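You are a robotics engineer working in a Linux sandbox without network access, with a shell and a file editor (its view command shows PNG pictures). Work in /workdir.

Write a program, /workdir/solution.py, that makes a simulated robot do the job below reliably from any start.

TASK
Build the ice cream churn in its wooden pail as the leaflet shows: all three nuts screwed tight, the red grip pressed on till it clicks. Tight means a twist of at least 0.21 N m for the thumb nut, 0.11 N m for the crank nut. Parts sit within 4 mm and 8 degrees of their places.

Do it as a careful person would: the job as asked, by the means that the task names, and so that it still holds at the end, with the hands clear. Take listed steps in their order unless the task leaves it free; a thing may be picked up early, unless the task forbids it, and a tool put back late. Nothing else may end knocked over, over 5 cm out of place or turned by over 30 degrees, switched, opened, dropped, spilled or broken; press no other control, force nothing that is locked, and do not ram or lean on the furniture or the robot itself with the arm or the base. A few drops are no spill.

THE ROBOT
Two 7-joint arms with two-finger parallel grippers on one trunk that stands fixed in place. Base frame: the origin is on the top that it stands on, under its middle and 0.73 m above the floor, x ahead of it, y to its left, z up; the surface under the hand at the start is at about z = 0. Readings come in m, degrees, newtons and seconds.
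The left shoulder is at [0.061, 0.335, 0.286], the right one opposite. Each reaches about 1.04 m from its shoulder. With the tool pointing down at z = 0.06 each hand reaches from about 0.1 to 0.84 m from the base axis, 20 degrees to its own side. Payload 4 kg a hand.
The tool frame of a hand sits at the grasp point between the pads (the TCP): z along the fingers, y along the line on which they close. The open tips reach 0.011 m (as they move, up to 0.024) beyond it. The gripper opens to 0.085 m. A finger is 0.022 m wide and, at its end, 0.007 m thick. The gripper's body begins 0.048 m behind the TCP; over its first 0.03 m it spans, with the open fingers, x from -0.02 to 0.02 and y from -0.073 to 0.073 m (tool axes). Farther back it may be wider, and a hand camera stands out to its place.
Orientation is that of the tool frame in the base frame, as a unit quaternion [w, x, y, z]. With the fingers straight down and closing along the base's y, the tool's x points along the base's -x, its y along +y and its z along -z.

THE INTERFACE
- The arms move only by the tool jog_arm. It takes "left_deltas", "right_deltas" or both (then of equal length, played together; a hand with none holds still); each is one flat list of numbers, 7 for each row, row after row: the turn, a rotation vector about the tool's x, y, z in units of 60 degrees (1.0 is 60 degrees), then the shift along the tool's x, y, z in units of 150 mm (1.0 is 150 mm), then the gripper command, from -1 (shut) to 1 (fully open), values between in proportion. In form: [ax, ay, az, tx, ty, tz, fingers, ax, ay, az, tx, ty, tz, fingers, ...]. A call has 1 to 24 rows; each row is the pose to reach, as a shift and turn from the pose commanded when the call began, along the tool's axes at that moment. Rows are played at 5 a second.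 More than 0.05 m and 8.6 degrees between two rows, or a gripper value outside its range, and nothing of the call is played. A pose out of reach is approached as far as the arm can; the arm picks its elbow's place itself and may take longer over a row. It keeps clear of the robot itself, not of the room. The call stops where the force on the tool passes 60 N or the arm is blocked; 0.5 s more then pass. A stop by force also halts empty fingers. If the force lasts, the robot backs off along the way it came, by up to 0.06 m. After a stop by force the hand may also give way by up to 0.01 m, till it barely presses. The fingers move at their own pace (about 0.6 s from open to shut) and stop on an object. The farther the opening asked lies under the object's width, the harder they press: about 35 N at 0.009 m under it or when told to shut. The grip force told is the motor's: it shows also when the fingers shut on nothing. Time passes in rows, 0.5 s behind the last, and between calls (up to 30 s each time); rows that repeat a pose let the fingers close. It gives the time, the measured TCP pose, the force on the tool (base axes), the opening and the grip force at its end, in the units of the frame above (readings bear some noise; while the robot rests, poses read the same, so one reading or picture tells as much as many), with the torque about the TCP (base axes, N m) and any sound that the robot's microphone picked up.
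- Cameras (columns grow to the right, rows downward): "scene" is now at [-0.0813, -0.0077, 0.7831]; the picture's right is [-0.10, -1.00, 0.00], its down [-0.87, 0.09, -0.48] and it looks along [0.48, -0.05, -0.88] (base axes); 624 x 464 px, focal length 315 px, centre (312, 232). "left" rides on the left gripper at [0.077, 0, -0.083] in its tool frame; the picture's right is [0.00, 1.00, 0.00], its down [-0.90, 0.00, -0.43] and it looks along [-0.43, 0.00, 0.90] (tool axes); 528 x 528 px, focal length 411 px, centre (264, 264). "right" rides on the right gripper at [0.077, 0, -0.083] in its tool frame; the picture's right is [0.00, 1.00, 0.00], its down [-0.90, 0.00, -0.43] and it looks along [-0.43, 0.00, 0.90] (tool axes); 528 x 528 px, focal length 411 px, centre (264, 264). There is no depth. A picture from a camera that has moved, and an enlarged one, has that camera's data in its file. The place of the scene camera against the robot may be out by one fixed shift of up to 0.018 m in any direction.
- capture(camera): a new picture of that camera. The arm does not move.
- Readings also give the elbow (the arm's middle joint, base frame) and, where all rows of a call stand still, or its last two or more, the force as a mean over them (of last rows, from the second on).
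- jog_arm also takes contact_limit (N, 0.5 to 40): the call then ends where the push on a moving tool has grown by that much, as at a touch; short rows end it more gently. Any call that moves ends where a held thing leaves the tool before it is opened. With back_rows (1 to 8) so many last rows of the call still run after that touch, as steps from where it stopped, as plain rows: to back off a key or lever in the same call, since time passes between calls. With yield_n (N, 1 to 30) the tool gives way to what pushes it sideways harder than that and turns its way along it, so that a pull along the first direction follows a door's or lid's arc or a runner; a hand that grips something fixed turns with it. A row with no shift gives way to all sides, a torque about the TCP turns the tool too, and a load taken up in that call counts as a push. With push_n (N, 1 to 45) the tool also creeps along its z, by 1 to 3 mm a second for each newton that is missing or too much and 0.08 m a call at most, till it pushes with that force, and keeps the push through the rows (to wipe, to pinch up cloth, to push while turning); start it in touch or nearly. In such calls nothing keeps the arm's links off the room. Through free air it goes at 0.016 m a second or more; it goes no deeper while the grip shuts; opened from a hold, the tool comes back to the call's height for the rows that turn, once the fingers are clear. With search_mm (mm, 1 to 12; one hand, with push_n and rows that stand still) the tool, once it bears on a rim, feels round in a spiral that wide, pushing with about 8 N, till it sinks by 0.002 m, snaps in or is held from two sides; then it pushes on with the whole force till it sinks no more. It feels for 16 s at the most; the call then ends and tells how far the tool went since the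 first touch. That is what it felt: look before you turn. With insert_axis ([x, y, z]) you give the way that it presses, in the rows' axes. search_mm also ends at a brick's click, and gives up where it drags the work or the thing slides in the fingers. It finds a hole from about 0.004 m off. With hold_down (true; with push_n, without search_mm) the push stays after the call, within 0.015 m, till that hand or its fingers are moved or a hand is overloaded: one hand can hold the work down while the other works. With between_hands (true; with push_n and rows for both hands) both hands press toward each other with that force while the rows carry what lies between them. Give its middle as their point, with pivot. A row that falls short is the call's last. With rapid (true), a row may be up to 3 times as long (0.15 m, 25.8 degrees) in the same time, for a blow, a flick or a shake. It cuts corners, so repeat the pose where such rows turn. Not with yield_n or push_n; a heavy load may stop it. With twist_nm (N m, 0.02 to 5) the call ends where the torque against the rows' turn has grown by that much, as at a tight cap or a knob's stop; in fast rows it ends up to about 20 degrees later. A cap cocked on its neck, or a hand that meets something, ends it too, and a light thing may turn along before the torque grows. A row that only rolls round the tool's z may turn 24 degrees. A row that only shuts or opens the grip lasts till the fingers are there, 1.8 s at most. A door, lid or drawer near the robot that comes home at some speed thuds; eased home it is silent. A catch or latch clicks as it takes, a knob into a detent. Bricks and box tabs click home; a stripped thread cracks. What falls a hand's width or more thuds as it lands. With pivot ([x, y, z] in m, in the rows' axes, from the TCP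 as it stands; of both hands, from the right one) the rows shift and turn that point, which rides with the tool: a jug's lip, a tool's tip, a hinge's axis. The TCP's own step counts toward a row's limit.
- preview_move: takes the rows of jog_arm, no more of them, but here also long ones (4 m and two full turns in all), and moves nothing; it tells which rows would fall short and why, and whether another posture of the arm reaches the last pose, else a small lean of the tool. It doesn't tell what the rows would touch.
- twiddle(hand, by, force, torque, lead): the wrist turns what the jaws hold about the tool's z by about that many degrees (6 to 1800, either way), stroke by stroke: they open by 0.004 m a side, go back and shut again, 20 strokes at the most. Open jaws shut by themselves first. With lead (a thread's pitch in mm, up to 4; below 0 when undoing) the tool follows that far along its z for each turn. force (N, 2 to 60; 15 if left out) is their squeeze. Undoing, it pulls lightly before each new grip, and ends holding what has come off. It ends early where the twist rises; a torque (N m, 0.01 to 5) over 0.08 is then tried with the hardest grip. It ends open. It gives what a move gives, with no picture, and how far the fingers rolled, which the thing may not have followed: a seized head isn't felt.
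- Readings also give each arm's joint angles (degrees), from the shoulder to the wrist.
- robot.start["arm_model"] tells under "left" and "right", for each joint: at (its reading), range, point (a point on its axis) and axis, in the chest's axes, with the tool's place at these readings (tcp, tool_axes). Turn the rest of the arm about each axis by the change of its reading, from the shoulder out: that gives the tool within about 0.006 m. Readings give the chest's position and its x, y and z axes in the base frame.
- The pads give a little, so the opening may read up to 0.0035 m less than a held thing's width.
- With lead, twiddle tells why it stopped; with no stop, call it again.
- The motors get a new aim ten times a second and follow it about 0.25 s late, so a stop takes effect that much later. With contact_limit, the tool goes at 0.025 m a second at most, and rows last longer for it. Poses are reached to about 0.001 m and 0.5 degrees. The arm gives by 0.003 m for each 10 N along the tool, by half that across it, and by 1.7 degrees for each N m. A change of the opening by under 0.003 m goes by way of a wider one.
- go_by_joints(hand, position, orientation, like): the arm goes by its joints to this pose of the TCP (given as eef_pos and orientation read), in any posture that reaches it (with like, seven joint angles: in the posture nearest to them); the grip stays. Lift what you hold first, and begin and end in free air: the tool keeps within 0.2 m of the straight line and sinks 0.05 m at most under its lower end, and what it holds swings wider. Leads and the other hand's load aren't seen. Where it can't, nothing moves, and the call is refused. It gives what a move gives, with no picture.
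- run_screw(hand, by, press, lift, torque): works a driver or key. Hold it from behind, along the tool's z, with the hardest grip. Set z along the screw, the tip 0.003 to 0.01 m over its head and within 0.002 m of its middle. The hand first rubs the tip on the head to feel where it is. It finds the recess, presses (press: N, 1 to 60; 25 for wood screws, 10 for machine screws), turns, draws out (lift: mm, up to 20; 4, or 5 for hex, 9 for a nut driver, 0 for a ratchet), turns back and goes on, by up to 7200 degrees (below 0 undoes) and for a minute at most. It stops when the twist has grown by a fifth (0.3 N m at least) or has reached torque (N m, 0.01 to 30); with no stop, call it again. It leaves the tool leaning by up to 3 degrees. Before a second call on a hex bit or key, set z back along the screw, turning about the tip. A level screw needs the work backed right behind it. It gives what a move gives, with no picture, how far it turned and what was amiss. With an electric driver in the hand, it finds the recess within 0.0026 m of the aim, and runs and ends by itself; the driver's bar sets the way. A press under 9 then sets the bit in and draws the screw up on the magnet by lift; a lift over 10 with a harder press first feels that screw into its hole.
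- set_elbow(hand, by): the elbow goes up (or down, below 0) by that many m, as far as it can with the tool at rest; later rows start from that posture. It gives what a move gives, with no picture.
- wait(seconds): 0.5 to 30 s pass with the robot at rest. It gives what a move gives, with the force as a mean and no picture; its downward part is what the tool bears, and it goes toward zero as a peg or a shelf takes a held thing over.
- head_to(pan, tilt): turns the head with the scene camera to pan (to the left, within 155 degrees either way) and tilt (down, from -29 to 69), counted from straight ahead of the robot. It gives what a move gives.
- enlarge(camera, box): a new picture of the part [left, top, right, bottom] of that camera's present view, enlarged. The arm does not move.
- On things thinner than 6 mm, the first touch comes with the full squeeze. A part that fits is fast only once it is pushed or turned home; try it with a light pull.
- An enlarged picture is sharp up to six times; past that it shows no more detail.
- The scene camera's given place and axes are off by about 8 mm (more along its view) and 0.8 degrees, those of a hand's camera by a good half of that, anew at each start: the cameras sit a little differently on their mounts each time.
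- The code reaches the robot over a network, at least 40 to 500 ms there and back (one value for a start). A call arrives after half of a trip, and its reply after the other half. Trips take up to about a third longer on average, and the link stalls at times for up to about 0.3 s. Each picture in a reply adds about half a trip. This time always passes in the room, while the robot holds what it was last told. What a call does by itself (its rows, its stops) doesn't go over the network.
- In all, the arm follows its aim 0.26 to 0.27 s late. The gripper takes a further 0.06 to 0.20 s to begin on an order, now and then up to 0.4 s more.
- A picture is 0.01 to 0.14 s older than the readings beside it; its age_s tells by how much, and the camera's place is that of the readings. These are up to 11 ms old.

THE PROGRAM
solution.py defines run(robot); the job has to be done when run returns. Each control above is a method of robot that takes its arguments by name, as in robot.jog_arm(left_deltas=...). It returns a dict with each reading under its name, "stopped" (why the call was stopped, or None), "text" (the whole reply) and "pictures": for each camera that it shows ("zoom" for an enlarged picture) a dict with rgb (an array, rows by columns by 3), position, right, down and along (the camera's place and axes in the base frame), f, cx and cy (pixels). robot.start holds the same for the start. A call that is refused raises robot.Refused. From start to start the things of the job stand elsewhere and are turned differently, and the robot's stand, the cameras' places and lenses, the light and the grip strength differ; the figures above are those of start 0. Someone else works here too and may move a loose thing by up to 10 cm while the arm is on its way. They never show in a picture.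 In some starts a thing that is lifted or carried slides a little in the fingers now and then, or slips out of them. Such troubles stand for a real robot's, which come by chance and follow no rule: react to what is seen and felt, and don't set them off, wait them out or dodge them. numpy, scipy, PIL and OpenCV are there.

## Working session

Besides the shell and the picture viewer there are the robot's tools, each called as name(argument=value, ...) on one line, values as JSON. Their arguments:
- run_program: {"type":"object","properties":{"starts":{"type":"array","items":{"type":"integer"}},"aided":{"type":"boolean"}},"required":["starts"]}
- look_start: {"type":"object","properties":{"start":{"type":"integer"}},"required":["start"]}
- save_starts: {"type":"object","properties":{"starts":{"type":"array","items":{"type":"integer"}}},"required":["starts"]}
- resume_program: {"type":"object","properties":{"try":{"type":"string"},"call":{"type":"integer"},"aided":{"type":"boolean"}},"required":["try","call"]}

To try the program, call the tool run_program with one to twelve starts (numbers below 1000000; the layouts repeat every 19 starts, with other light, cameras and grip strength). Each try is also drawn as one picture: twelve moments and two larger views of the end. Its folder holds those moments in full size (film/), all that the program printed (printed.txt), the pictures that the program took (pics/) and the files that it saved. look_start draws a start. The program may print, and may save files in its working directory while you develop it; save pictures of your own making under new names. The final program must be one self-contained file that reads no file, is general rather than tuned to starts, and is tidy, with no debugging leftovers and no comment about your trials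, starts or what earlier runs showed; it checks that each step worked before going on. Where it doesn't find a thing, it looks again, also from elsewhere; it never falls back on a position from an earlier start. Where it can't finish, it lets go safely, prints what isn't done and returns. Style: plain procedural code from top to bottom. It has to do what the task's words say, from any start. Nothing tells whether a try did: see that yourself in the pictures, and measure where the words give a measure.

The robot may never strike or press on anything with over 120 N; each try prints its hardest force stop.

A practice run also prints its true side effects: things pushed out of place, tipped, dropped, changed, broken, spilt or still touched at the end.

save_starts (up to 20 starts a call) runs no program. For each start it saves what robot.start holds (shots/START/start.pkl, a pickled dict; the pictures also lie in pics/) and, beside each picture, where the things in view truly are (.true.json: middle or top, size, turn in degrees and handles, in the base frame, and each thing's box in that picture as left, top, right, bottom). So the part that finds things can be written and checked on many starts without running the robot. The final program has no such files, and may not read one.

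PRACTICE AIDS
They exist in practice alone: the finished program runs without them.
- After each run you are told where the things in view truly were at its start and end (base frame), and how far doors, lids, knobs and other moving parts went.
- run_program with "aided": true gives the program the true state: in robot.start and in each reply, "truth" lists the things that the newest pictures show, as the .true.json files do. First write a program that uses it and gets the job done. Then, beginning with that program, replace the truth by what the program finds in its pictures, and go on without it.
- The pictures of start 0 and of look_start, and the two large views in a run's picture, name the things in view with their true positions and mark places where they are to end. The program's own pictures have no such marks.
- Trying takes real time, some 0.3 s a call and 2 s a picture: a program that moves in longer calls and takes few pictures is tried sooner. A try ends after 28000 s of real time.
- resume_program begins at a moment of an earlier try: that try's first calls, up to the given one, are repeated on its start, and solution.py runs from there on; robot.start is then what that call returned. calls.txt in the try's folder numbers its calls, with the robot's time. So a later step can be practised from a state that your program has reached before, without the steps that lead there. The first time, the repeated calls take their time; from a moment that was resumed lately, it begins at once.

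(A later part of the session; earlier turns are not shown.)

run_program(starts=[5], aided=true)

```text
start 5: the program ran to its end; ended at 44 s after 54 calls; force stops 0; side effects: none; picture: runs/028_start5/film.png
truly, at the start (base frame, m): churn pail middle [0.28, -0.3, 0.089], turned -90.0 degrees; freezer pack middle [0.429, -0.301, 0.048], turned 159.0 degrees; freezer pack middle [0.456, -0.403, 0.048], turned 179.0 degrees; freezer pack middle [0.503, -0.58, 0.048], turned -114.0 degrees; freezer pack middle [0.356, -0.127, 0.048], turned 67.0 degrees; freezer pack middle [0.432, -0.575, 0.048], turned -168.0 degrees; freezer pack middle [0.147, -0.324, 0.048], turned -34.0 degrees; scraper slat middle [0.347, 0.055, 0.054], turned 5.0 degrees; scraper slat middle [0.35, 0.015, 0.054], turned 5.0 degrees; churn can middle [0.197, -0.069, 0.054], turned -171.0 degrees; churn dasher middle [0.491, 0.038, 0.093], turned 127.0 degrees; can lid middle [0.308, -0.609, 0.014], turned -9.0 degrees; churn bridge middle [0.357, -0.466, 0.008], turned -7.0 degrees; bearing bush middle [0.419, -0.11, 0.01], turned 158.0 degrees; thumb nut middle [0.303, -0.102, 0.009], turned -102.0 degrees; thumb nut middle [0.176, 0.023, 0.009], turned 106.0 degrees
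truly, at the end (base frame, m): churn pail middle [0.28, -0.3, 0.089], turned -90.0 degrees; freezer pack middle [0.429, -0.301, 0.048], turned 159.0 degrees; freezer pack middle [0.456, -0.403, 0.048], turned 179.0 degrees; freezer pack middle [0.503, -0.58, 0.048], turned -114.0 degrees; freezer pack middle [0.356, -0.127, 0.048], turned 67.0 degrees; freezer pack middle [0.432, -0.575, 0.048], turned -168.0 degrees; freezer pack middle [0.147, -0.324, 0.048], turned -34.0 degrees; scraper slat middle [0.347, 0.055, 0.054], turned 5.0 degrees; scraper slat middle [0.35, 0.015, 0.054], turned 5.0 degrees; churn can middle [0.197, -0.069, 0.054], turned -171.0 degrees; churn dasher middle [0.491, 0.038, 0.093], turned 127.0 degrees; can lid middle [0.308, -0.609, 0.014], turned -9.0 degrees; churn bridge middle [0.357, -0.466, 0.008], turned -7.0 degrees; bearing bush middle [0.419, -0.11, 0.01], turned 158.0 degrees; churn crank middle [0.133, -0.477, 0.023], turned -113.0 degrees; thumb nut middle [0.303, -0.102, 0.009], turned -102.0 degrees
```

```bash
cd /workdir; grep -v leg runs/028_start5/log.txt | cut -c1-250
```

```text
[4 10s] park -90 0.19 [-85.  -16.6   3.4  95.5   0.8 101.   -1.7]
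[4 10s] 0.097 0 0 left hand would fall short: row 1, 2, 9, 10, 11, 12, 13, 14, 15, 16, 17, 18, 19, 20, 21, 22, 23 (row 1: joint 4 at its end (1 is at the shoulder); short by 0.03 m and 11.0 degrees; no clear posture reaches the last pose from here)
[4 10s] 0.097 180 0 left hand would fall short: row 1, 2, 15, 16, 17, 18, 19, 20, 21, 22, 23 (row 1: joint 4, 6 at its end (1 is at the shoulder); short by 0.03 m and 11.0 degrees; no clear posture reaches the last pose from here)
[4 10s] 0.097 180 -15 left hand would fall short: row 1, 2, 19, 20, 21, 22, 23 (row 1: joint 6 at its end (1 is at the shoulder); short by 0.068 m and 27.0 degrees; no clear posture reaches the last pose from here)
[4 10s] 0.097 0 15 left hand would fall short: row 1, 2, 13, 14, 15, 16, 17, 18, 19, 20, 21, 22, 23 (row 1: joint 4, 6 at its end (1 is at the shoulder); short by 0.042 m and 16.0 degrees; no clear posture reaches the last pose from here)
[4 10s] 0.097 0 30 left hand would fall short: row 1, 2, 3, 4, 5, 18, 19, 20, 21, 22, 23 (row 1: joint 4, 6 at its end (1 is at the shoulder); short by 0.048 m and 19.0 degrees; no clear posture reaches the last pose from here)
[4 10s] 0.097 90 15 left hand would fall short: row 12, 13, 14, 15, 16, 17, 18, 19, 20, 21, 22, 23 (row 12: the arm would meet the robot's body; short by 0.003 m and 0.0 degrees; no clear posture reaches the last pose from here)
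[4 10s] 0.027 0 0 left hand would fall short: row 9, 10, 11, 12, 13, 14, 15, 16, 17, 18, 19, 20, 21, 22, 23 (row 9: the arm would meet the robot's body; short by 0.006 m and 0.0 degrees; no clear posture reaches the last pose from here)
[4 10s] 0.027 180 0 left hand would fall short: row 15, 16, 17, 18, 19, 20, 21, 22, 23 (row 15: the arm would meet the other arm; short by 0.005 m and 0.0 degrees; no clear posture reaches the last pose from here)
[4 10s] 0.027 180 -15 left hand would fall short: row 1, 2, 19, 20, 21, 22, 23 (row 1: joint 4, 6 at its end (1 is at the shoulder); short by 0.036 m and 12.0 degrees; no clear posture reaches the last pose from here; it does with the tool turned by 
[4 10s] 0.027 0 15 left hand would fall short: row 1, 2, 14, 15, 16, 17, 18, 19, 20, 21, 22, 23 (row 1: joint 4 at its end (1 is at the shoulder); short by 0.021 m and 7.0 degrees; no clear posture reaches the last pose from here)
[4 10s] 0.027 0 30 left hand would fall short: row 1, 2, 3, 4, 18, 19, 20, 21, 22, 23 (row 1: joint 4 at its end (1 is at the shoulder); short by 0.036 m and 14.0 degrees; no clear posture reaches the last pose from here; it does with the tool turned
[4 10s] 0.027 90 15 left hand would fall short: row 13, 14, 15, 16, 17, 18, 19, 20, 21, 22, 23 (row 13: the arm would meet the robot's body; short by 0.01 m and 0.0 degrees; no clear posture reaches the last pose from here)
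[5 15s] park -90 0.35 [-83.3   5.    7.4  76.9  -0.4  98.3   0.5]
[5 15s] 0.097 0 0 left hand would fall short: row 1, 2, 9, 10, 11, 12, 13, 14, 15, 16, 17, 18, 19, 20, 21, 22, 23 (row 1: joint 4 at its end (1 is at the shoulder); short by 0.03 m and 11.0 degrees; no clear posture reaches the last pose from here)
[5 15s] 0.097 180 0 left hand would fall short: row 1, 2, 15, 16, 17, 18, 19, 20, 21, 22, 23 (row 1: joint 4, 6 at its end (1 is at the shoulder); short by 0.03 m and 11.0 degrees; no clear posture reaches the last pose from here)
[5 15s] 0.097 180 -15 left hand would fall short: row 1, 2, 19, 20, 21, 22, 23 (row 1: joint 6 at its end (1 is at the shoulder); short by 0.068 m and 27.0 degrees; no clear posture reaches the last pose from here)
[5 15s] 0.097 0 15 left hand would fall short: row 1, 2, 14, 15, 16, 17, 18, 19, 20, 21, 22, 23 (row 1: joint 4, 6 at its end (1 is at the shoulder); short by 0.042 m and 16.0 degrees; no clear posture reaches the last pose from here)
[5 15s] 0.097 0 30 left hand would fall short: row 1, 2, 3, 4, 5, 18, 19, 20, 21, 22, 23 (row 1: joint 4, 6 at its end (1 is at the shoulder); short by 0.048 m and 19.0 degrees; no clear posture reaches the last pose from here)
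[5 15s] 0.097 90 15 left hand would fall short: row 12, 13, 14, 15, 16, 17, 18, 19, 20, 21, 22, 23 (row 12: the arm would meet the robot's body; short by 0.003 m and 0.0 degrees; no clear posture reaches the last pose from here)
[5 15s] 0.027 0 0 left hand would fall short: row 9, 10, 11, 12, 13, 14, 15, 16, 17, 18, 19, 20, 21, 22, 23 (row 9: the arm would meet the robot's body; short by 0.005 m and 0.0 degrees; no clear posture reaches the last pose from here)
[5 15s] 0.027 180 0 left hand would fall short: row 15, 16, 17, 18, 19, 20, 21, 22, 23 (row 15: the arm would meet the other arm; short by 0.005 m and 0.0 degrees; no clear posture reaches the last pose from here)
[5 15s] 0.027 180 -15 left hand would fall short: row 1, 2, 19, 20, 21, 22, 23 (row 1: joint 4, 6 at its end (1 is at the shoulder); short by 0.036 m and 12.0 degrees; no clear posture reaches the last pose from here; it does with the tool turned by 
[5 15s] 0.027 0 15 left hand would fall short: row 1, 2, 14, 15, 16, 17, 18, 19, 20, 21, 22, 23 (row 1: joint 4 at its end (1 is at the shoulder); short by 0.021 m and 7.0 degrees; no clear posture reaches the last pose from here)
[5 15s] 0.027 0 30 left hand would fall short: row 1, 2, 3, 18, 19, 20, 21, 22, 23 (row 1: joint 4 at its end (1 is at the shoulder); short by 0.036 m and 14.0 degrees; no clear posture reaches the last pose from here; it does with the tool turned by
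[5 15s] 0.027 90 15 left hand would fall short: row 12, 13, 14, 15, 16, 17, 18, 19, 20, 21, 22, 23 (row 12: the arm would meet the robot's body; short by 0.003 m and 0.0 degrees; no clear posture reaches the last pose from here)
[7 24s] park -150 0.35 [-144.3    5.2    7.    76.7   -0.7   98.2    1. ]
[7 24s] 0.097 0 0 left hand would fall short: row 1, 2, 9, 10, 11, 12, 13, 14, 15, 16, 17, 18, 19, 20, 21, 22, 23 (row 1: joint 4 at its end (1 is at the shoulder); short by 0.03 m and 11.0 degrees; no clear posture reaches the last pose from here)
[7 24s] 0.097 180 0 left hand would fall short: row 1, 2, 15, 16, 17, 18, 19, 20, 21, 22, 23 (row 1: joint 4, 6 at its end (1 is at the shoulder); short by 0.03 m and 11.0 degrees; no clear posture reaches the last pose from here)
[7 24s] 0.097 180 -15 left hand would fall short: row 1, 2, 19, 20, 21, 22, 23 (row 1: joint 6 at its end (1 is at the shoulder); short by 0.068 m and 27.0 degrees; no clear posture reaches the last pose from here)
[7 24s] 0.097 0 15 left hand would fall short: row 1, 2, 14, 15, 16, 17, 18, 19, 20, 21, 22, 23 (row 1: joint 4, 6 at its end (1 is at the shoulder); short by 0.042 m and 16.0 degrees; no clear posture reaches the last pose from here)
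[7 24s] 0.097 0 30 left hand would fall short: row 1, 2, 3, 4, 5, 19, 20, 21, 22, 23 (row 1: joint 4, 6 at its end (1 is at the shoulder); short by 0.048 m and 19.0 degrees; no clear posture reaches the last pose from here)
[7 24s] 0.097 90 15 left hand would fall short: row 12, 13, 14, 15, 16, 17, 18, 19, 20, 21, 22, 23 (row 12: the arm would meet the robot's body; short by 0.003 m and 0.0 degrees; no clear posture reaches the last pose from here)
[7 24s] 0.027 0 0 left hand would fall short: row 9, 10, 11, 12, 13, 14, 15, 16, 17, 18, 19, 20, 21, 22, 23 (row 9: the arm would meet the robot's body; short by 0.006 m and 0.0 degrees; no clear posture reaches the last pose from here)
[7 24s] 0.027 180 0 left hand would fall short: row 15, 16, 17, 18, 19, 20, 21, 22, 23 (row 15: the arm would meet the robot's body; short by 0.004 m and 0.0 degrees; no clear posture reaches the last pose from here)
[7 24s] 0.027 180 -15 left hand would fall short: row 1, 2, 19, 20, 21, 22, 23 (row 1: joint 4, 6 at its end (1 is at the shoulder); short by 0.036 m and 12.0 degrees; no clear posture reaches the last pose from here; it does with the tool turned by 
[7 24s] 0.027 0 15 left hand would fall short: row 1, 2, 14, 15, 16, 17, 18, 19, 20, 21, 22, 23 (row 1: joint 4 at its end (1 is at the shoulder); short by 0.021 m and 7.0 degrees; no clear posture reaches the last pose from here)
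[7 24s] 0.027 0 30 left hand would fall short: row 1, 2, 3, 4, 18, 19, 20, 21, 22, 23 (row 1: joint 4 at its end (1 is at the shoulder); short by 0.036 m and 14.0 degrees; no clear posture reaches the last pose from here; it does with the tool turned
[7 24s] 0.027 90 15 left hand would fall short: row 13, 14, 15, 16, 17, 18, 19, 20, 21, 22, 23 (row 13: the arm would meet the robot's body; short by 0.01 m and 0.0 degrees; no clear posture reaches the last pose from here)
[13 42s] own 180 0 mine 0.26 right hand would fall short: row 6, 7, 8, 9, 10, 11, 12, 13, 14, 15, 16, 17, 18, 19, 20, 21, 22, 23, 24 (row 6: joint 4 at its end (1 is at the shoulder); short by 0.005 m and 0.0 degrees; no clear posture reaches the las
[13 42s] own 180 -30 mine 0.11999999999999988 right hand would fall short: row 21, 22, 23, 24 (row 21: joint 4 at its end (1 is at the shoulder); short by 0.004 m and 0.0 degrees; no clear posture reaches the last pose from here; it does with the too
[13 42s] own 180 -45 mine 0.08999999999999986 right hand would fall short: row 24 (row 24: the arm would meet the robot's body; short by 0.004 m and 0.0 degrees; no clear posture reaches the last pose from here; it does with the tool turned by [-11.0
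[13 42s] own 20 45 mine 0.08999999999999986 right hand would fall short: row 23, 24 (row 23: the arm would meet the robot's body; short by 0.011 m and 0.0 degrees; no clear posture reaches the last pose from here)
[13 42s] own 20 60 mine 0.09999999999999987 right hand would fall short: row 23, 24 (row 23: the arm would meet the robot's body; short by 0.013 m and 0.0 degrees; no clear posture reaches the last pose from here; it does with the tool turned by [14.
```

```bash
cd /workdir; cat dev/x2.py dev/x3.py; for r in 013 014 015 016 017 018 019 020 021 022 023; do echo "== $r $(grep -c . runs/${r}_start12/printed.txt) $(grep -c twiddle runs/${r}_start12/calls.txt)"; done; grep -h -i twiddle runs/0[12]*_start12/printed.txt | cut -c1-420 | sort -u | head -12
```

```text
exec(open('/workdir/dev/xl.py').read())
def run(robot):
    setup12(robot); TEST['jpg']=1
    take(H); T=refine('grip',pose((0.304,-0.256,0.181)),free=(0.001,0.001,0.001,0,0,0))
    P=aim(T[:3,3]+UP*(0.0458+0.024),yaw_of(tool(H))+180)
    jog(H,[raised(P,0.006)],gap=0); jog(H,[raised(P,-0.004)],step=0.001,contact_limit=3); st('touch')
    T0=aim_of(H)
    for k in range(16):
        r=jog(H,[raised(aim_of(H) if k==0 else rig['aim'][H],-0.0007)],step=0.001,rest=2) if 0 else call('jog_arm',right_deltas=[0,0,0,0,0,0.0007/0.15,-1]*3); st('press')
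        if reading(H,'wrist_force')[2]>45 or 'click' in r['text']: break
    print({k:v for k,v in r.items() if not k.startswith(('left','right','chest','head','text'))})
    jog(H,[raised(tool(H),0.06)]); refine('grip',T,free=(0.001,0.001,0.001,0,0,0))
exec(open('/workdir/dev/xl.py').read())
def run(robot):
    setup12(robot); TEST['jpg']=0
    rng=np.random.default_rng(0); log=[]
    jog(H,[raised(tool(H),0.03)])
    cmd=np.eye(4)
    for k,size in enumerate([0,0,0.3,0.3,0.3,0.3,1,1,1,1,3,3,3,10,10,10,0,0,20,20,20,0.5,0.5]):
        d=rng.normal(size=3)*size/1e3; d[2]=-abs(d[2])*0.3; r=np.zeros(3)
        if k>=21: r=np.array([0,0,0.3])
        rows=[*(r/60),*(d/0.15),0.0]
        call('jog_arm',right_deltas=rows); cmd=cmd@twist(np.r_[d,np.radians(r)])
        R=read_pose(H); v=take(H)
        log.append((cmd.copy(),R,v['tool'],v['n'],reading(H,'joint angles')))
    pickle.dump(log,open('log.pkl','wb'))
== 013 0 0
== 014 10 0
== 015 38 3
== 016 5 4
== 017 55 6
== 018 13 6
== 019 19 6
== 020 43 6
== 021 50 6
== 022 30 6
== 023 21 6
[4 696s]    < twiddle {'hand': 'right', 'by': 360, 'lead': 1.25, 'torque': 0.3} fingers rolled: 21.0 | strokes: 2 | stopped: the twist at the wrist rose to the torque asked for
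[43 562s]    < twiddle {'hand': 'right', 'by': 720, 'lead': 1.25, 'torque': 0.3} fingers rolled: 720.0 | strokes: 6
[45 623s]    < twiddle {'hand': 'right', 'by': 720, 'lead': 1.25, 'torque': 0.3} fingers rolled: 720.0 | strokes: 6
[47 685s]    < twiddle {'hand': 'right', 'by': 720, 'lead': 1.25, 'torque': 0.3} fingers rolled: 720.0 | strokes: 6
[66 811s]    < twiddle {'hand': 'right', 'by': 240, 'lead': 1.0, 'torque': 0.16} fingers rolled: 240.0 | strokes: 3
[68 832s]    < twiddle {'hand': 'right', 'by': 240, 'lead': 1.0, 'torque': 0.16} fingers rolled: 240.0 | strokes: 3
```

```bash
cd /workdir && wc -l src/*.py && cat src/a_head.py src/b_parts.py src/c_geom.py
```

```text
   78 src/a_head.py
   64 src/b_parts.py
   99 src/c_geom.py
  136 src/d_fit.py
  225 src/e_robot.py
  191 src/f_move.py
  200 src/g_search.py
  244 src/h_survey.py
  158 src/i_plan.py
   18 src/y_debug.py
 1413 total
"""Builds the ice cream churn in its pail, step by step as the leaflet shows.

Lengths are in metres and angles in degrees. A pose is a 4 x 4 matrix in the base frame.
"""
import functools
import itertools

import cv2
import numpy as np
from scipy.optimize import least_squares
from scipy.spatial.transform import Rotation

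# ---------------------------------------------------------------- poses

UP = np.array([0.0, 0.0, 1.0])


def pose(position=(0, 0, 0), yaw=0.0, pitch=0.0, roll=0.0):
    T = np.eye(4)
    T[:3, :3] = Rotation.from_euler("ZYX", [yaw, pitch, roll], degrees=True).as_matrix()
    T[:3, 3] = position
    return T


def twist(x):
    """The pose made of the shift x[:3] and the rotation vector x[3:] (radians)."""
    T = np.eye(4)
    T[:3, :3] = Rotation.from_rotvec(x[3:6]).as_matrix()
    T[:3, 3] = x[:3]
    return T


def inverse(T):
    return np.linalg.inv(T)


def apply(T, points):
    return np.asarray(points, float) @ T[:3, :3].T + T[:3, 3]


def shifted(T, by):
    out = T.copy()
    out[:3, 3] += by
    return out


def raised(T, height):
    return shifted(T, height * UP)


def norm(v):
    return np.linalg.norm(v, axis=-1)


def wrap(angle, period=360.0):
    return (angle + period / 2) % period - period / 2


def bearing(v):
    return float(np.degrees(np.arctan2(v[1], v[0])))


def yaw_of(T):
    return bearing(T[:3, 0])


def tilt_of(T):
    return float(np.degrees(np.arccos(np.clip(T[2, 2], -1, 1))))


def turn_between(A, B):
    return float(np.degrees(Rotation.from_matrix(A[:3, :3].T @ B[:3, :3]).magnitude()))


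def apart(A, B):
    return float(norm(A[:3, 3] - B[:3, 3]))


# ---------------------------------------------------------------- the parts
# Sizes are written in millimetres. A part's frame is at the middle of its foot, z up.
# show names the edges that pictures are expected to have: top, bottom, sides, hole's top, hole's low end.


def box(x, y, length, width, z0, z1, show="tbs"):
    return dict(kind="box", x=x / 1e3, y=y / 1e3, a=length / 2e3, b=width / 2e3, z0=z0 / 1e3, z1=z1 / 1e3, show=show)


def drum(x, y, across, z0, z1, show="tbs", bore=0.0, top=None):
    return dict(kind="drum", x=x / 1e3, y=y / 1e3, r=across / 2e3, top=(top or across) / 2e3, bore=bore / 2e3,
                z0=z0 / 1e3, z1=z1 / 1e3, show=show)


PAIL = [drum(0, 0, 179.5, 0, 92, "th", bore=162), drum(0, 0, 170, 0, 12, ""), drum(0, 0, 107, 12, 26, "thl", bore=100)]
for side in (-1, 1):
    PAIL += [box(101 * side, 0, 23, 37.3, 0, 149.8), drum(101 * side, 0, 7.8, 149.8, 177, "bs"),
             drum(101 * side, 0, 7.8, 177, 178.3, "t", top=5.8)]
DASHER = [drum(0, 0, 14, 8, 154, "ts"), box(0, 0, 11, 7, 154, 170.5, "sb"), drum(0, 0, 5.6, 170.5, 184.5, "s"),
          drum(0, 0, 5.6, 184.5, 186, "t", top=4), box(0, 0, 10, 90, 0, 8.3),
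          box(0, 0, 38, 10, 65, 74, "t"), box(0, 0, 38, 10, 0, 16, "")]
for side in (-1, 1):
    DASHER += [box(31.7 * side, 0, 25.8, 14, 64.5, 74.5), box(31.7 * side, 0, 25.8, 14, 0, 16.5, "ts")]
SHAPES = {
    "pail": PAIL,
    "pack": [box(0, 0, 44.6, 20.6, 0, 90), drum(0, 0, 14, 90, 95)],
    "can": [drum(0, 0, 96.6, 0, 108.3, "tbsh", bore=93), drum(0, 0, 93, 0, 4, "t")],
    "dasher": DASHER,
    "holder": [box(0, 0, 48, 80, 0, 28.3)],
    "slat": [box(0, 0, 19.7, 4.2, 0, 92)],
    "lid": [drum(0, 0, 106, 0, 11), drum(0, 0, 29.7, 11, 27, "tbsh", bore=15.5)],
    "bridge": [box(0, 0, 240, 37.7, 0, 15), drum(0, 0, 21.4, 15, 15, "t"),
               drum(101, 0, 9.4, 15, 15, "t"), drum(-101, 0, 9.4, 15, 15, "t")],
    "thumb nut": [drum(0, 0, 28.9, 5.8, 18.2, "tbsh", bore=9), drum(0, 0, 16, 0, 5.8, "", bore=9)],
    "bush": [drum(0, 0, 29.9, 12.7, 19, "tbsh", bore=15), drum(0, 0, 18, 0, 12.7, "bs", bore=15)],
    "crank": [box(0, 0, 27.8, 25.7, 0, 15.5), box(43.6, 0, 59.4, 17.5, 0, 9), box(0, 0, 12, 8, 15.5, 15.5, "t"),
              drum(62, 0, 7.9, 9, 45, "bs"), drum(62, 0, 7.9, 45, 46, "t", top=5.5)],
    "crank nut": [drum(0, 0, 27.4, 5.8, 18.8), drum(0, 0, 26, 18.8, 21.8, "t", top=22),
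                  drum(0, 0, 22, 21.8, 24, "", top=11), drum(0, 0, 16, 0, 5.8, "")],
    "grip": [drum(0, 0, 17.3, 0, 24, "bs", top=24), drum(0, 0, 24, 24, 37.3, "ts"),
             drum(0, 0, 24, 37.3, 42.7, "ts", top=20), drum(0, 0, 20, 42.7, 45.8, "", top=10)],
    "rack": [box(0, 0, 192, 48.5, 0, 33)] + [box(x, 0, 3, 10, 33, 101, "s") for x in range(-80, 81, 32)],
    "mould": [drum(0, 0, 23, 0, 50, "bs", top=36), drum(0, 0, 42, 50, 53, "t"), drum(0, 0, 38, 53, 76, "tsh", bore=32)],
}


def reach_of_tips(gap):
    """How far the fingertips lie beyond the TCP at this opening."""
    return 0.024 - 0.0572 * (0.9945 - np.sqrt(1 - (gap / 0.1144 - 0.1045) ** 2))


def hand_solids(gap):
    """The gripper and wrist in the tool frame; the pads come first."""
    g, t = gap * 500, reach_of_tips(gap) * 1000
    solids = [box(0, side * (g + 3.5), 22, 7, t - 38, t) for side in (-1, 1)]
    for side in (-1, 1):
        elbow = 48 - 0.35 * g
        solids += [box(0, side * (g + 11), 22, 8, t - 40, t - 6), box(0, side * (g + 19.5), 36, 33, t - 58, t - 39),
                   box(0, side * (g + 3 + elbow / 2), 38, elbow, -50, t - 58)]
    return solids + [box(0, 0, 40, 128 + 0.6 * g, -104, -48), drum(0, 0, 78, -260, -103),
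                     box(-45, 0, 23, 40, -121, -85), box(82, 0, 37, 27, -121, -86), box(50, 0, 30, 12, -128, -104),
                     box(55, 0, 50, 96, -173, -145)]


# ---------------------------------------------------------------- solids: edges, hiding, distance


def edges_of(solids, eye, spacing):
    """Points on the creases and outlines of the solids as seen from eye, with their directions."""
    points, tangents = [np.zeros((0, 3))], [np.zeros((0, 3))]

    def line(a, b):
        a, b = np.array(a, float), np.array(b, float)
        n = int(norm(b - a) / spacing) + 1
        points.append(a + np.outer(0.08 + 0.84 * (np.arange(n) + 0.5) / n, b - a))
        tangents.append(np.tile((b - a) / norm(b - a), (n, 1)))

    def circle(x, y, r, z):
        a = np.linspace(0, 2 * np.pi, 4 * max(4, int(1.6 * r / spacing)), endpoint=False)
        points.append(np.c_[x + r * np.cos(a), y + r * np.sin(a), z + 0 * a])
        tangents.append(np.c_[-np.sin(a), np.cos(a), 0 * a])

    for s in solids:
        x, y, z0, z1, show = s["x"], s["y"], s["z0"], s["z1"], s["show"]
        if s["kind"] == "box":
            corners = [(x + i * s["a"], y + j * s["b"]) for i, j in ((1, 1), (-1, 1), (-1, -1), (1, -1))]
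            for p, q in zip(corners, corners[1:] + corners[:1]):
                for letter, a, b in (("t", (*p, z1), (*q, z1)), ("b", (*p, z0), (*q, z0)), ("s", (*p, z0), (*p, z1))):
                    if letter in show:
                        line(a, b)
            continue
        for letter, r, z in (("t", s["top"], z1), ("b", s["r"], z0), ("h", s["bore"], z1), ("l", s["bore"], z0)):
            if letter in show:
                circle(x, y, r, z)
        away = np.hypot(eye[0] - x, eye[1] - y)
        r_eye = s["r"] + (s["top"] - s["r"]) * (eye[2] - z0) / max(z1 - z0, 1e-9)
        if "s" in show and away > abs(r_eye):
            for side in (-1, 1):
                a = np.arctan2(eye[1] - y, eye[0] - x) + side * np.arccos(r_eye / away)
                line((x + s["r"] * np.cos(a), y + s["r"] * np.sin(a), z0),
                     (x + s["top"] * np.cos(a), y + s["top"] * np.sin(a), z1))
    return np.vstack(points), np.vstack(tangents)


def corners_of(s):
    """Points whose hull is the solid."""
    if s["kind"] == "box":
        return np.array([(s["x"] + i * s["a"], s["y"] + j * s["b"], z)
                         for i in (-1, 1) for j in (-1, 1) for z in (s["z0"], s["z1"])])
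    return np.array([(s["x"] + r * np.cos(a), s["y"] + r * np.sin(a), z)
                     for a in np.arange(20) * np.pi / 10 for r, z in ((s["r"], s["z0"]), (s["top"], s["z1"]))])


def hidden_by(solids, points, eye, grow=-0.0002):
    """Which of the points have one of the solids between them and the eye."""
    ray = eye - points
    ray = np.where(np.abs(ray) < 1e-9, 1e-9, ray)
    hidden = np.zeros(len(points), bool)

    def slab(axis, low, high):
        a, b = (low - grow - points[:, axis]) / ray[:, axis], (high + grow - points[:, axis]) / ray[:, axis]
        return np.minimum(a, b), np.maximum(a, b)

    def column(x, y, r):
        px, py = points[:, 0] - x, points[:, 1] - y
        a = ray[:, 0] ** 2 + ray[:, 1] ** 2
        b = (px * ray[:, 0] + py * ray[:, 1]) / a
        root = np.sqrt(np.maximum(b * b - (px * px + py * py - r * r) / a, 0))
        return -b - root, -b + root

    for s in solids:
        if s["z1"] == s["z0"]:
            continue
        if s["kind"] == "box":
            spans = [slab(0, s["x"] - s["a"], s["x"] + s["a"]), slab(1, s["y"] - s["b"], s["y"] + s["b"])]
        else:
            spans = [column(s["x"], s["y"], min(s["r"], s["top"]) + grow)]
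        spans.append(slab(2, s["z0"], s["z1"]))
        enter = np.maximum(np.max([span[0] for span in spans], axis=0), 0)
        leave = np.minimum(np.min([span[1] for span in spans], axis=0), 1)
        through = leave > enter + 1e-7
        if s.get("bore"):
            a, b = column(s["x"], s["y"], s["bore"] - grow)
            through &= (enter < a) | (leave > b)
        hidden |= through
    return hidden


def distance_to(solids, points):
    """How far each point is from the nearest solid; below zero inside one."""
    best = np.full(len(points), np.inf)
    for s in solids:
        dx, dy = np.abs(points[:, 0] - s["x"]), np.abs(points[:, 1] - s["y"])
        dz = np.maximum(s["z0"] - points[:, 2], points[:, 2] - s["z1"])
        if s["kind"] == "box":
            d = np.array([dx - s["a"], dy - s["b"], dz])
        else:
            r = np.hypot(dx, dy)
            d = np.array([np.maximum(r - max(s["r"], s["top"]), s["bore"] - r if s["bore"] else -1.0), dz])
        best = np.minimum(best, np.sqrt((np.maximum(d, 0) ** 2).sum(0)) + np.minimum(d.max(0), 0))
    return best
```

```bash
cd /workdir && cat src/d_fit.py src/e_robot.py
```

```text
# ---------------------------------------------------------------- fitting a shape to the edges in pictures

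CLEAR_EDGE = 0.02


def project(view, points):
    """Pixel places and depths of points; a pixel's middle is at a whole number."""
    p = (np.asarray(points, float) - view["pose"][:3, 3]) @ view["pose"][:3, :3]
    depth = np.maximum(p[..., 2], 1e-3)
    return p[..., :2] / depth[..., None] * view["f"] + view["centre"], p[..., 2]


def rays_of(view, pixels):
    p = (np.asarray(pixels, float) - view["centre"]) / view["f"]
    return np.concatenate([p, np.ones(p.shape[:-1] + (1,))], axis=-1) @ view["pose"][:3, :3].T


def on_level(view, pixels, height):
    """Where the rays through the pixels meet a level plane."""
    eye, ray = view["pose"][:3, 3], rays_of(view, pixels)
    return eye + ray * ((height - eye[2]) / np.minimum(ray[..., 2:], -1e-3))


def in_frame(view, pixels, border=2):
    h, w = view["rgb"].shape[:2]
    return (pixels >= border).all(-1) & (pixels[..., 0] < w - 1 - border) & (pixels[..., 1] < h - 1 - border)


def sample(image, pixels):
    flat = np.ascontiguousarray(pixels, np.float32).reshape(-1, 2)
    padded = np.pad(flat, ((0, 1024 - len(flat) % 1024), (0, 0))).reshape(-1, 1024, 2)
    out = cv2.remap(image, padded, None, cv2.INTER_LINEAR, borderMode=cv2.BORDER_REPLICATE)
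    return out.reshape((-1,) + image.shape[2:])[:len(flat)].reshape(pixels.shape[:-1] + image.shape[2:])


def smooth(view, blur):
    """The picture with its dark tones lifted, blurred by about that many pixels."""
    blur = float(min((0.7, 1.2, 2.0, 3.5, 6.0), key=lambda b: abs(np.log(b / blur))))
    if blur not in view["cache"]:
        view["cache"][blur] = cv2.GaussianBlur(np.sqrt(view["rgb"].astype(np.float32) / 255 + 0.02), (0, 0), blur)
    return view["cache"][blur], blur


def unhidden(view, points, blockers):
    """Which points are in the picture and behind neither the fingers nor one of the blockers."""
    pixels, depth = project(view, points)
    keep = in_frame(view, pixels) & (depth > 0.02)
    for solids, T in list(blockers) + view["fingers"]:
        if keep.any():
            back = inverse(T)
            keep[keep] = ~hidden_by(solids, apply(back, points[keep]), apply(back, view["pose"][:3, 3]), 0.0005)
    return keep


def visible_edges(view, solids, T, blockers, spacing):
    """Edge points in the shape's own frame that this view can see, and their directions."""
    eye = apply(inverse(T), view["pose"][:3, 3])
    points, tangents = edges_of(solids, eye, spacing)
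    keep = ~hidden_by(solids, points, eye) & unhidden(view, apply(T, points), blockers)
    return points[keep], tangents[keep]


def edge_normals(view, T, points, tangents):
    pixels, depth = project(view, apply(T, points))
    along = project(view, apply(T, points + 1e-4 * tangents))[0] - pixels
    along /= np.maximum(norm(along), 1e-9)[:, None]
    return pixels, np.c_[-along[:, 1], along[:, 0]], depth / view["f"]


def find_edges(view, pixels, normals, reach):
    """The nearest clear edge across each point, within reach pixels: its offset and its strength."""
    image, blur = smooth(view, max(reach / 6, 0.4 * view["zoom"], 0.7))
    step = max(0.5, reach / 12)
    count = int(np.ceil(reach / step)) + 1
    offsets = np.arange(-count - 1, count + 2) * step
    across = pixels[:, None] + offsets[None, :, None] * normals[:, None]
    along = np.c_[normals[:, 1], -normals[:, 0]][:, None] * 1.5 * blur
    profile = sum(sample(image, across + k * along) for k in (-1, 0, 1)) / 3
    slope = norm(profile[:, 2:] - profile[:, :-2]) / (2 * step) * (blur + 0.5)
    inner, offsets = slope[:, 1:-1], offsets[2:-2]
    peaks = np.where((inner >= slope[:, :-2]) & (inner > slope[:, 2:]), inner, 0)
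    best = np.argmax(np.sqrt(peaks) * np.exp(-(offsets / reach) ** 2), axis=1)
    rows = np.arange(len(pixels))
    a, b, c = slope[rows, best], slope[rows, best + 1], slope[rows, best + 2]
    return offsets[best] + step * np.clip(0.5 * (a - c) / np.minimum(a - 2 * b + c, -1e-9), -1, 1), peaks[rows, best]


def edge_misses(view, T, points, tangents, reach):
    """For each edge point: how far off the picture's edge is, the spread allowed, its weight, and the way across."""
    pixels, normals, size = edge_normals(view, T, points, tangents)
    span = max(reach / np.median(size), 1.5)
    offset, strength = find_edges(view, pixels, normals, span)
    across = np.c_[normals, -(normals * (pixels - view["centre"])).sum(1) / view["f"]] @ view["pose"][:3, :3].T
    return np.c_[offset * size, 0.4 * span * size, np.minimum(strength / CLEAR_EDGE, 1) ** 2], across


def slopes_in(frame, places, across):
    """How the places move across their edges for a shift along and a turn about each axis of the frame."""
    local = across @ frame[:3, :3]
    return np.c_[local, np.cross(apply(inverse(frame), places), local)]


def robust_step(slopes, misses, spread, moved):
    """The change that best removes the misses, paying no heed to stray edges; and the share that it suits."""
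    miss, scale, weight = misses.T
    change = np.zeros(len(spread))
    for k in range(8):
        w = weight / scale ** 2 / (1 + ((miss - slopes @ change) / scale / (3 if k < 2 else 1)) ** 2) ** 2 / 4
        change = np.linalg.solve(slopes.T @ (slopes * w[:, None]) + np.diag(spread ** -2.0),
                                 slopes.T @ (w * miss) - moved / spread ** 2)
    return change, float(np.mean(np.sqrt(weight) * (np.abs(miss - slopes @ change) < 2 * scale)))


def fit(views, solids, T, free, reaches, blockers=(), spacing=0.002):
    """Moves the shape till its edges lie on those in the pictures.

    free gives the expected error of T along and about the shape's own axes (0 where it is known).
    Returns the pose and the share of the visible edge points that an edge in the picture bears out.
    """
    axes = np.flatnonzero(free)
    first, moved, support = T, np.zeros(6), 0.0
    for reach in reaches:
        seen = [(view, *visible_edges(view, solids, T, blockers, spacing)) for view in views]
        seen = [entry for entry in seen if len(entry[1]) >= 6]
        if not seen:
            return T, 0.0
        for _ in range(2):
            found = [edge_misses(view, T, points, tangents, reach) for view, points, tangents in seen]
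            misses, across = (np.vstack(column) for column in zip(*found))
            slopes = slopes_in(T, apply(T, np.vstack([points for _, points, _ in seen])), across)
            change, support = robust_step(slopes[:, axes], misses, np.array(free, float)[axes], moved[axes])
            moved[axes] += change
            T = first @ twist(moved)
    return T, support


# ---------------------------------------------------------------- the robot

HANDS = ("right", "left")
FULL_GAP = 0.0854
POINTING_DOWN = pose(pitch=180)
CAMERA_MOUNT = pose((0.0771, 0, -0.0836), pitch=-25.5) @ pose(yaw=90)
TRUNK = [drum(0, 0, 104, 0, 90), box(-18, 0, 190, 54, 85, 127)]
POLE = np.array([[-0.244 * (z - 0.09), 0, z, 0.02 if z < 0.72 else 0.11] for z in np.arange(0.1, 0.85, 0.03)])

rig = {}
world = {}


class Trouble(Exception):
    """A step did not work; the caller may look again and repeat it."""


def call(name, **arguments):
    reply = getattr(rig["robot"], name)(**arguments)
    if "left_eef_pos" in reply:
        rig["now"] = reply
    trace(name, arguments, reply)  #DBG
    return reply


def reading(hand, name):
    return np.array(rig["now"][hand + "_" + name], float)


def read_pose(hand):
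    w, x, y, z = reading(hand, "orientation")
    T = pose(reading(hand, "eef_pos"))
    T[:3, :3] = Rotation.from_quat([x, y, z, w]).as_matrix()
    return T


def tool(hand):
    """The tool's pose, as the hand's camera last bore it out."""
    return read_pose(hand) @ rig["trim"][hand]


def gap_of(hand):
    return float(reading(hand, "finger_gap"))


def blend(A, B, share):
    """The pose that share of the way from A to B."""
    spin = Rotation.from_matrix(A[:3, :3].T @ B[:3, :3]).as_rotvec()
    return shifted(A @ twist(np.r_[0, 0, 0, spin * share]), (B - A)[:3, 3] * share)


def aim_of(hand):
    """The pose that the arm is told to hold. Each move ends a little off it, so one reading counts in part."""
    told, seen = rig["aim"][hand], tool(hand)
    if told is None or apart(told, seen) > 0.002 or turn_between(told, seen) > 1:
        return seen
    return blend(told, seen, 0.4)


def jog(hand, targets, gap=None, step=0.045, turn=8.0, rest=0, **options):
    """Moves the tool in straight lines through the poses; gap is the opening asked of the fingers."""
    if gap is not None:
        rig["gap"][hand] = gap
    fingers = float(np.clip(2 * rig["gap"][hand] / FULL_GAP - 1, -1, 1))
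    origin = last = aim_of(hand)
    way = []
    for target in targets:
        count = max(1, int(np.ceil(apart(last, target) / step)), int(np.ceil(turn_between(last, target) / turn)))
        way += [blend(last, target, k / count) for k in range(1, count + 1)]
        last = target
    way += [last] * rest
    while True:
        rows = [inverse(origin) @ T for T in way[:24]]
        flat = [float(v) for T in rows for v in
                (*Rotation.from_matrix(T[:3, :3]).as_rotvec(degrees=True) / 60, *T[:3, 3] / 0.15, fingers)]
        reply = call("jog_arm", **{hand + "_deltas": np.round(flat, 6).tolist()}, **options)
        if len(way) <= 24 or reply["stopped"]:
            break
        origin, way = way[23], way[24:]
    if targets:
        rig["aim"][hand] = None if reply["stopped"] or "push_n" in options else last
    return reply


def set_fingers(hand, gap):
    return jog(hand, [], gap, rest=1)


def learn_arms(start):
    chest = np.array(start["chest position"])
    rig["arm"] = {}
    for hand in HANDS:
        model = start["arm_model"][hand]
        points = np.array(model["point"]) + chest
        shoulder = np.r_[points[0, :2], points[1, 2]]
        rig["arm"][hand] = dict(shoulder=shoulder, sense=np.sign(model["axis"][0][2]), limits=np.array(model["range"]),
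                                lengths=norm(np.diff([points[1], points[3], points[5], model["tcp"] + chest], axis=0)))


def about(axis, angle):
    c, s = np.cos(np.radians(angle)), np.sin(np.radians(angle))
    return np.array([[c, -s, 0], [s, c, 0], [0, 0, 1]] if axis == "z" else [[c, 0, s], [0, 1, 0], [-s, 0, c]])


def zyz_angles(R):
    """The turns about z, y and z that make up R, with the last kept within a quarter turn."""
    last = wrap(np.degrees(np.arctan2(R[2, 1], -R[2, 0])), 180) if np.hypot(R[2, 0], R[2, 1]) > 1e-6 else 0.0
    R = R @ about("z", -last)
    return np.degrees(np.arctan2(-R[0, 1], R[1, 1])), np.degrees(np.arctan2(-R[2, 0], R[2, 2])), last


def forward(hand, q):
    """The tool's pose and the places of shoulder, elbow and wrist at these joint angles."""
    arm = rig["arm"][hand]
    k = arm["sense"]
    R, joints = about("z", k * q[0]), [arm["shoulder"]]
    for length, bend, roll in zip(arm["lengths"], q[1::2], q[2::2]):
        R = R @ about("y", bend) @ about("z", -k * roll)
        joints.append(joints[-1] + length * R[:, 2])
    T = np.eye(4)
    T[:3, :3], T[:3, 3] = R @ about("z", 180), joints[3]
    return T, np.array(joints[:3])


def joints_for(hand, T, swivel=0.0):
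    """Joint angles that reach T with the elbow up, swung out by swivel; None if there are none."""
    arm = rig["arm"][hand]
    upper, fore, wrist_to_tcp = arm["lengths"]
    line = T[:3, 3] - wrist_to_tcp * T[:3, 2] - arm["shoulder"]
    span = norm(line)
    if not upper - fore < span < upper + fore:
        return None
    bend = np.degrees(np.arccos((span ** 2 - upper ** 2 - fore ** 2) / (2 * upper * fore)))
    lift = np.degrees(np.arccos((span ** 2 + upper ** 2 - fore ** 2) / (2 * upper * span)))
    R = (about("z", bearing(line)) @ about("y", np.degrees(np.arccos(line[2] / span))) @ about("z", swivel)
         @ about("y", -lift))
    a1, a2, a3 = zyz_angles(R)
    a7, a6, a5 = zyz_angles(((R @ about("y", bend)).T @ T[:3, :3] @ about("z", 180)).T)
    k = arm["sense"]
    return np.array([k * a1, a2, -k * a3, bend, k * a5, -a6, k * a7])


def joint_room(hand, q):
    """How many degrees the tightest joint is from the end of its travel."""
    limits = rig["arm"][hand]["limits"] + np.array([[0, 0]] * 3 + [[10, 0]] + [[0, 0]] * 3)
    return float(min((q - limits[:, 0]).min(), (limits[:, 1] - q).min()))


def arm_balls(hand, q):
    """Balls (x, y, z, radius) that cover the upper arm, the forearm and the wrist."""
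    T, (shoulder, elbow, wrist) = forward(hand, q)
    links = ((shoulder, elbow, 9, 0.06), (elbow, wrist, 8, 0.052), (wrist, T[:3, 3] - 0.24 * T[:3, 2], 2, 0.045))
    return np.vstack([np.c_[np.linspace(a, b, n), np.full(n, r)] for a, b, n, r in links])


def column_of(hand):
    x, y, z = rig["arm"][hand]["shoulder"] * 1000
    return [drum(x, y, 98, 0, z), drum(x, y, 140, z - 55, z + 50)]


def other(hand):
    return HANDS[1 - HANDS.index(hand)]


# ---------------------------------------------------------------- pictures


def camera_pose(picture):
    u, _, vt = np.linalg.svd(np.c_[picture["right"], picture["down"], picture["along"]])
    T = pose(picture["position"])
    T[:3, :3] = u @ vt
    return T


def take(camera, window=None):
    """A new picture, or an enlarged part of one, with its camera's true pose."""
    if window is None:
        picture = call("capture", camera=camera)["pictures"][camera]
    else:
        picture = call("enlarge", camera=camera, box=[int(v) for v in window])["pictures"]["zoom"]
    given = camera_pose(picture)
    view = dict(camera=camera, rgb=np.asarray(picture["rgb"], np.uint8), given=given, pose=given @ rig["mount"][camera],
                f=picture["f"], centre=np.array([picture["cx"], picture["cy"]]) - 0.5, cache={}, fingers=[],
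                zoom=picture["f"] / rig["lens"][camera]["f"])
    if camera in HANDS:
        view["tool"] = given @ inverse(CAMERA_MOUNT)
        view["fingers"] = [(hand_solids(gap_of(camera))[:9], view["tool"])]
        rig["trim"][camera] = inverse(read_pose(camera)) @ view["tool"]
    keep_view(view)  #DBG
    return view


def eye_of(hand, T):
    """The view, without a picture, that the hand's camera has with the tool at T."""
    return dict(rig["lens"][hand], pose=T @ CAMERA_MOUNT @ rig["mount"][hand], fingers=[])


def take_close(hand, points):
    """A picture of the hand's camera, enlarged as far as it keeps these points in."""
    eye = eye_of(hand, tool(hand))
    pixels = project(eye, points)[0]
    full = eye["rgb"].shape[0]
    low, high = np.clip(pixels.min(0) - 6, 0, full), np.clip(pixels.max(0) + 6, 0, full)
    size = int(max((high - low).max(), full / 4))
    if size > 0.85 * full:
        return take(hand)
    corner = np.clip((low + high - size) // 2, 0, full - size)
    return take(hand, [*corner, *(corner + size)])


def connect(robot):
    start = robot.start
    rig.clear()
    rig.update(robot=robot, now=start, gap={}, aim=dict.fromkeys(HANDS), trim={}, mount={}, lens={}, held={},
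               grey={}, dice=np.random.default_rng(0))
    world.update(things=[], views=[])
    for camera, picture in start["pictures"].items():
        rig["lens"][camera] = dict(f=picture["f"], centre=np.array([picture["cx"], picture["cy"]]) - 0.5,
                                   rgb=np.asarray(picture["rgb"]))
        rig["mount"][camera] = np.eye(4)
    for hand in HANDS:
        rig["gap"][hand], rig["trim"][hand], rig["held"][hand] = FULL_GAP, np.eye(4), None
    learn_arms(start)
```

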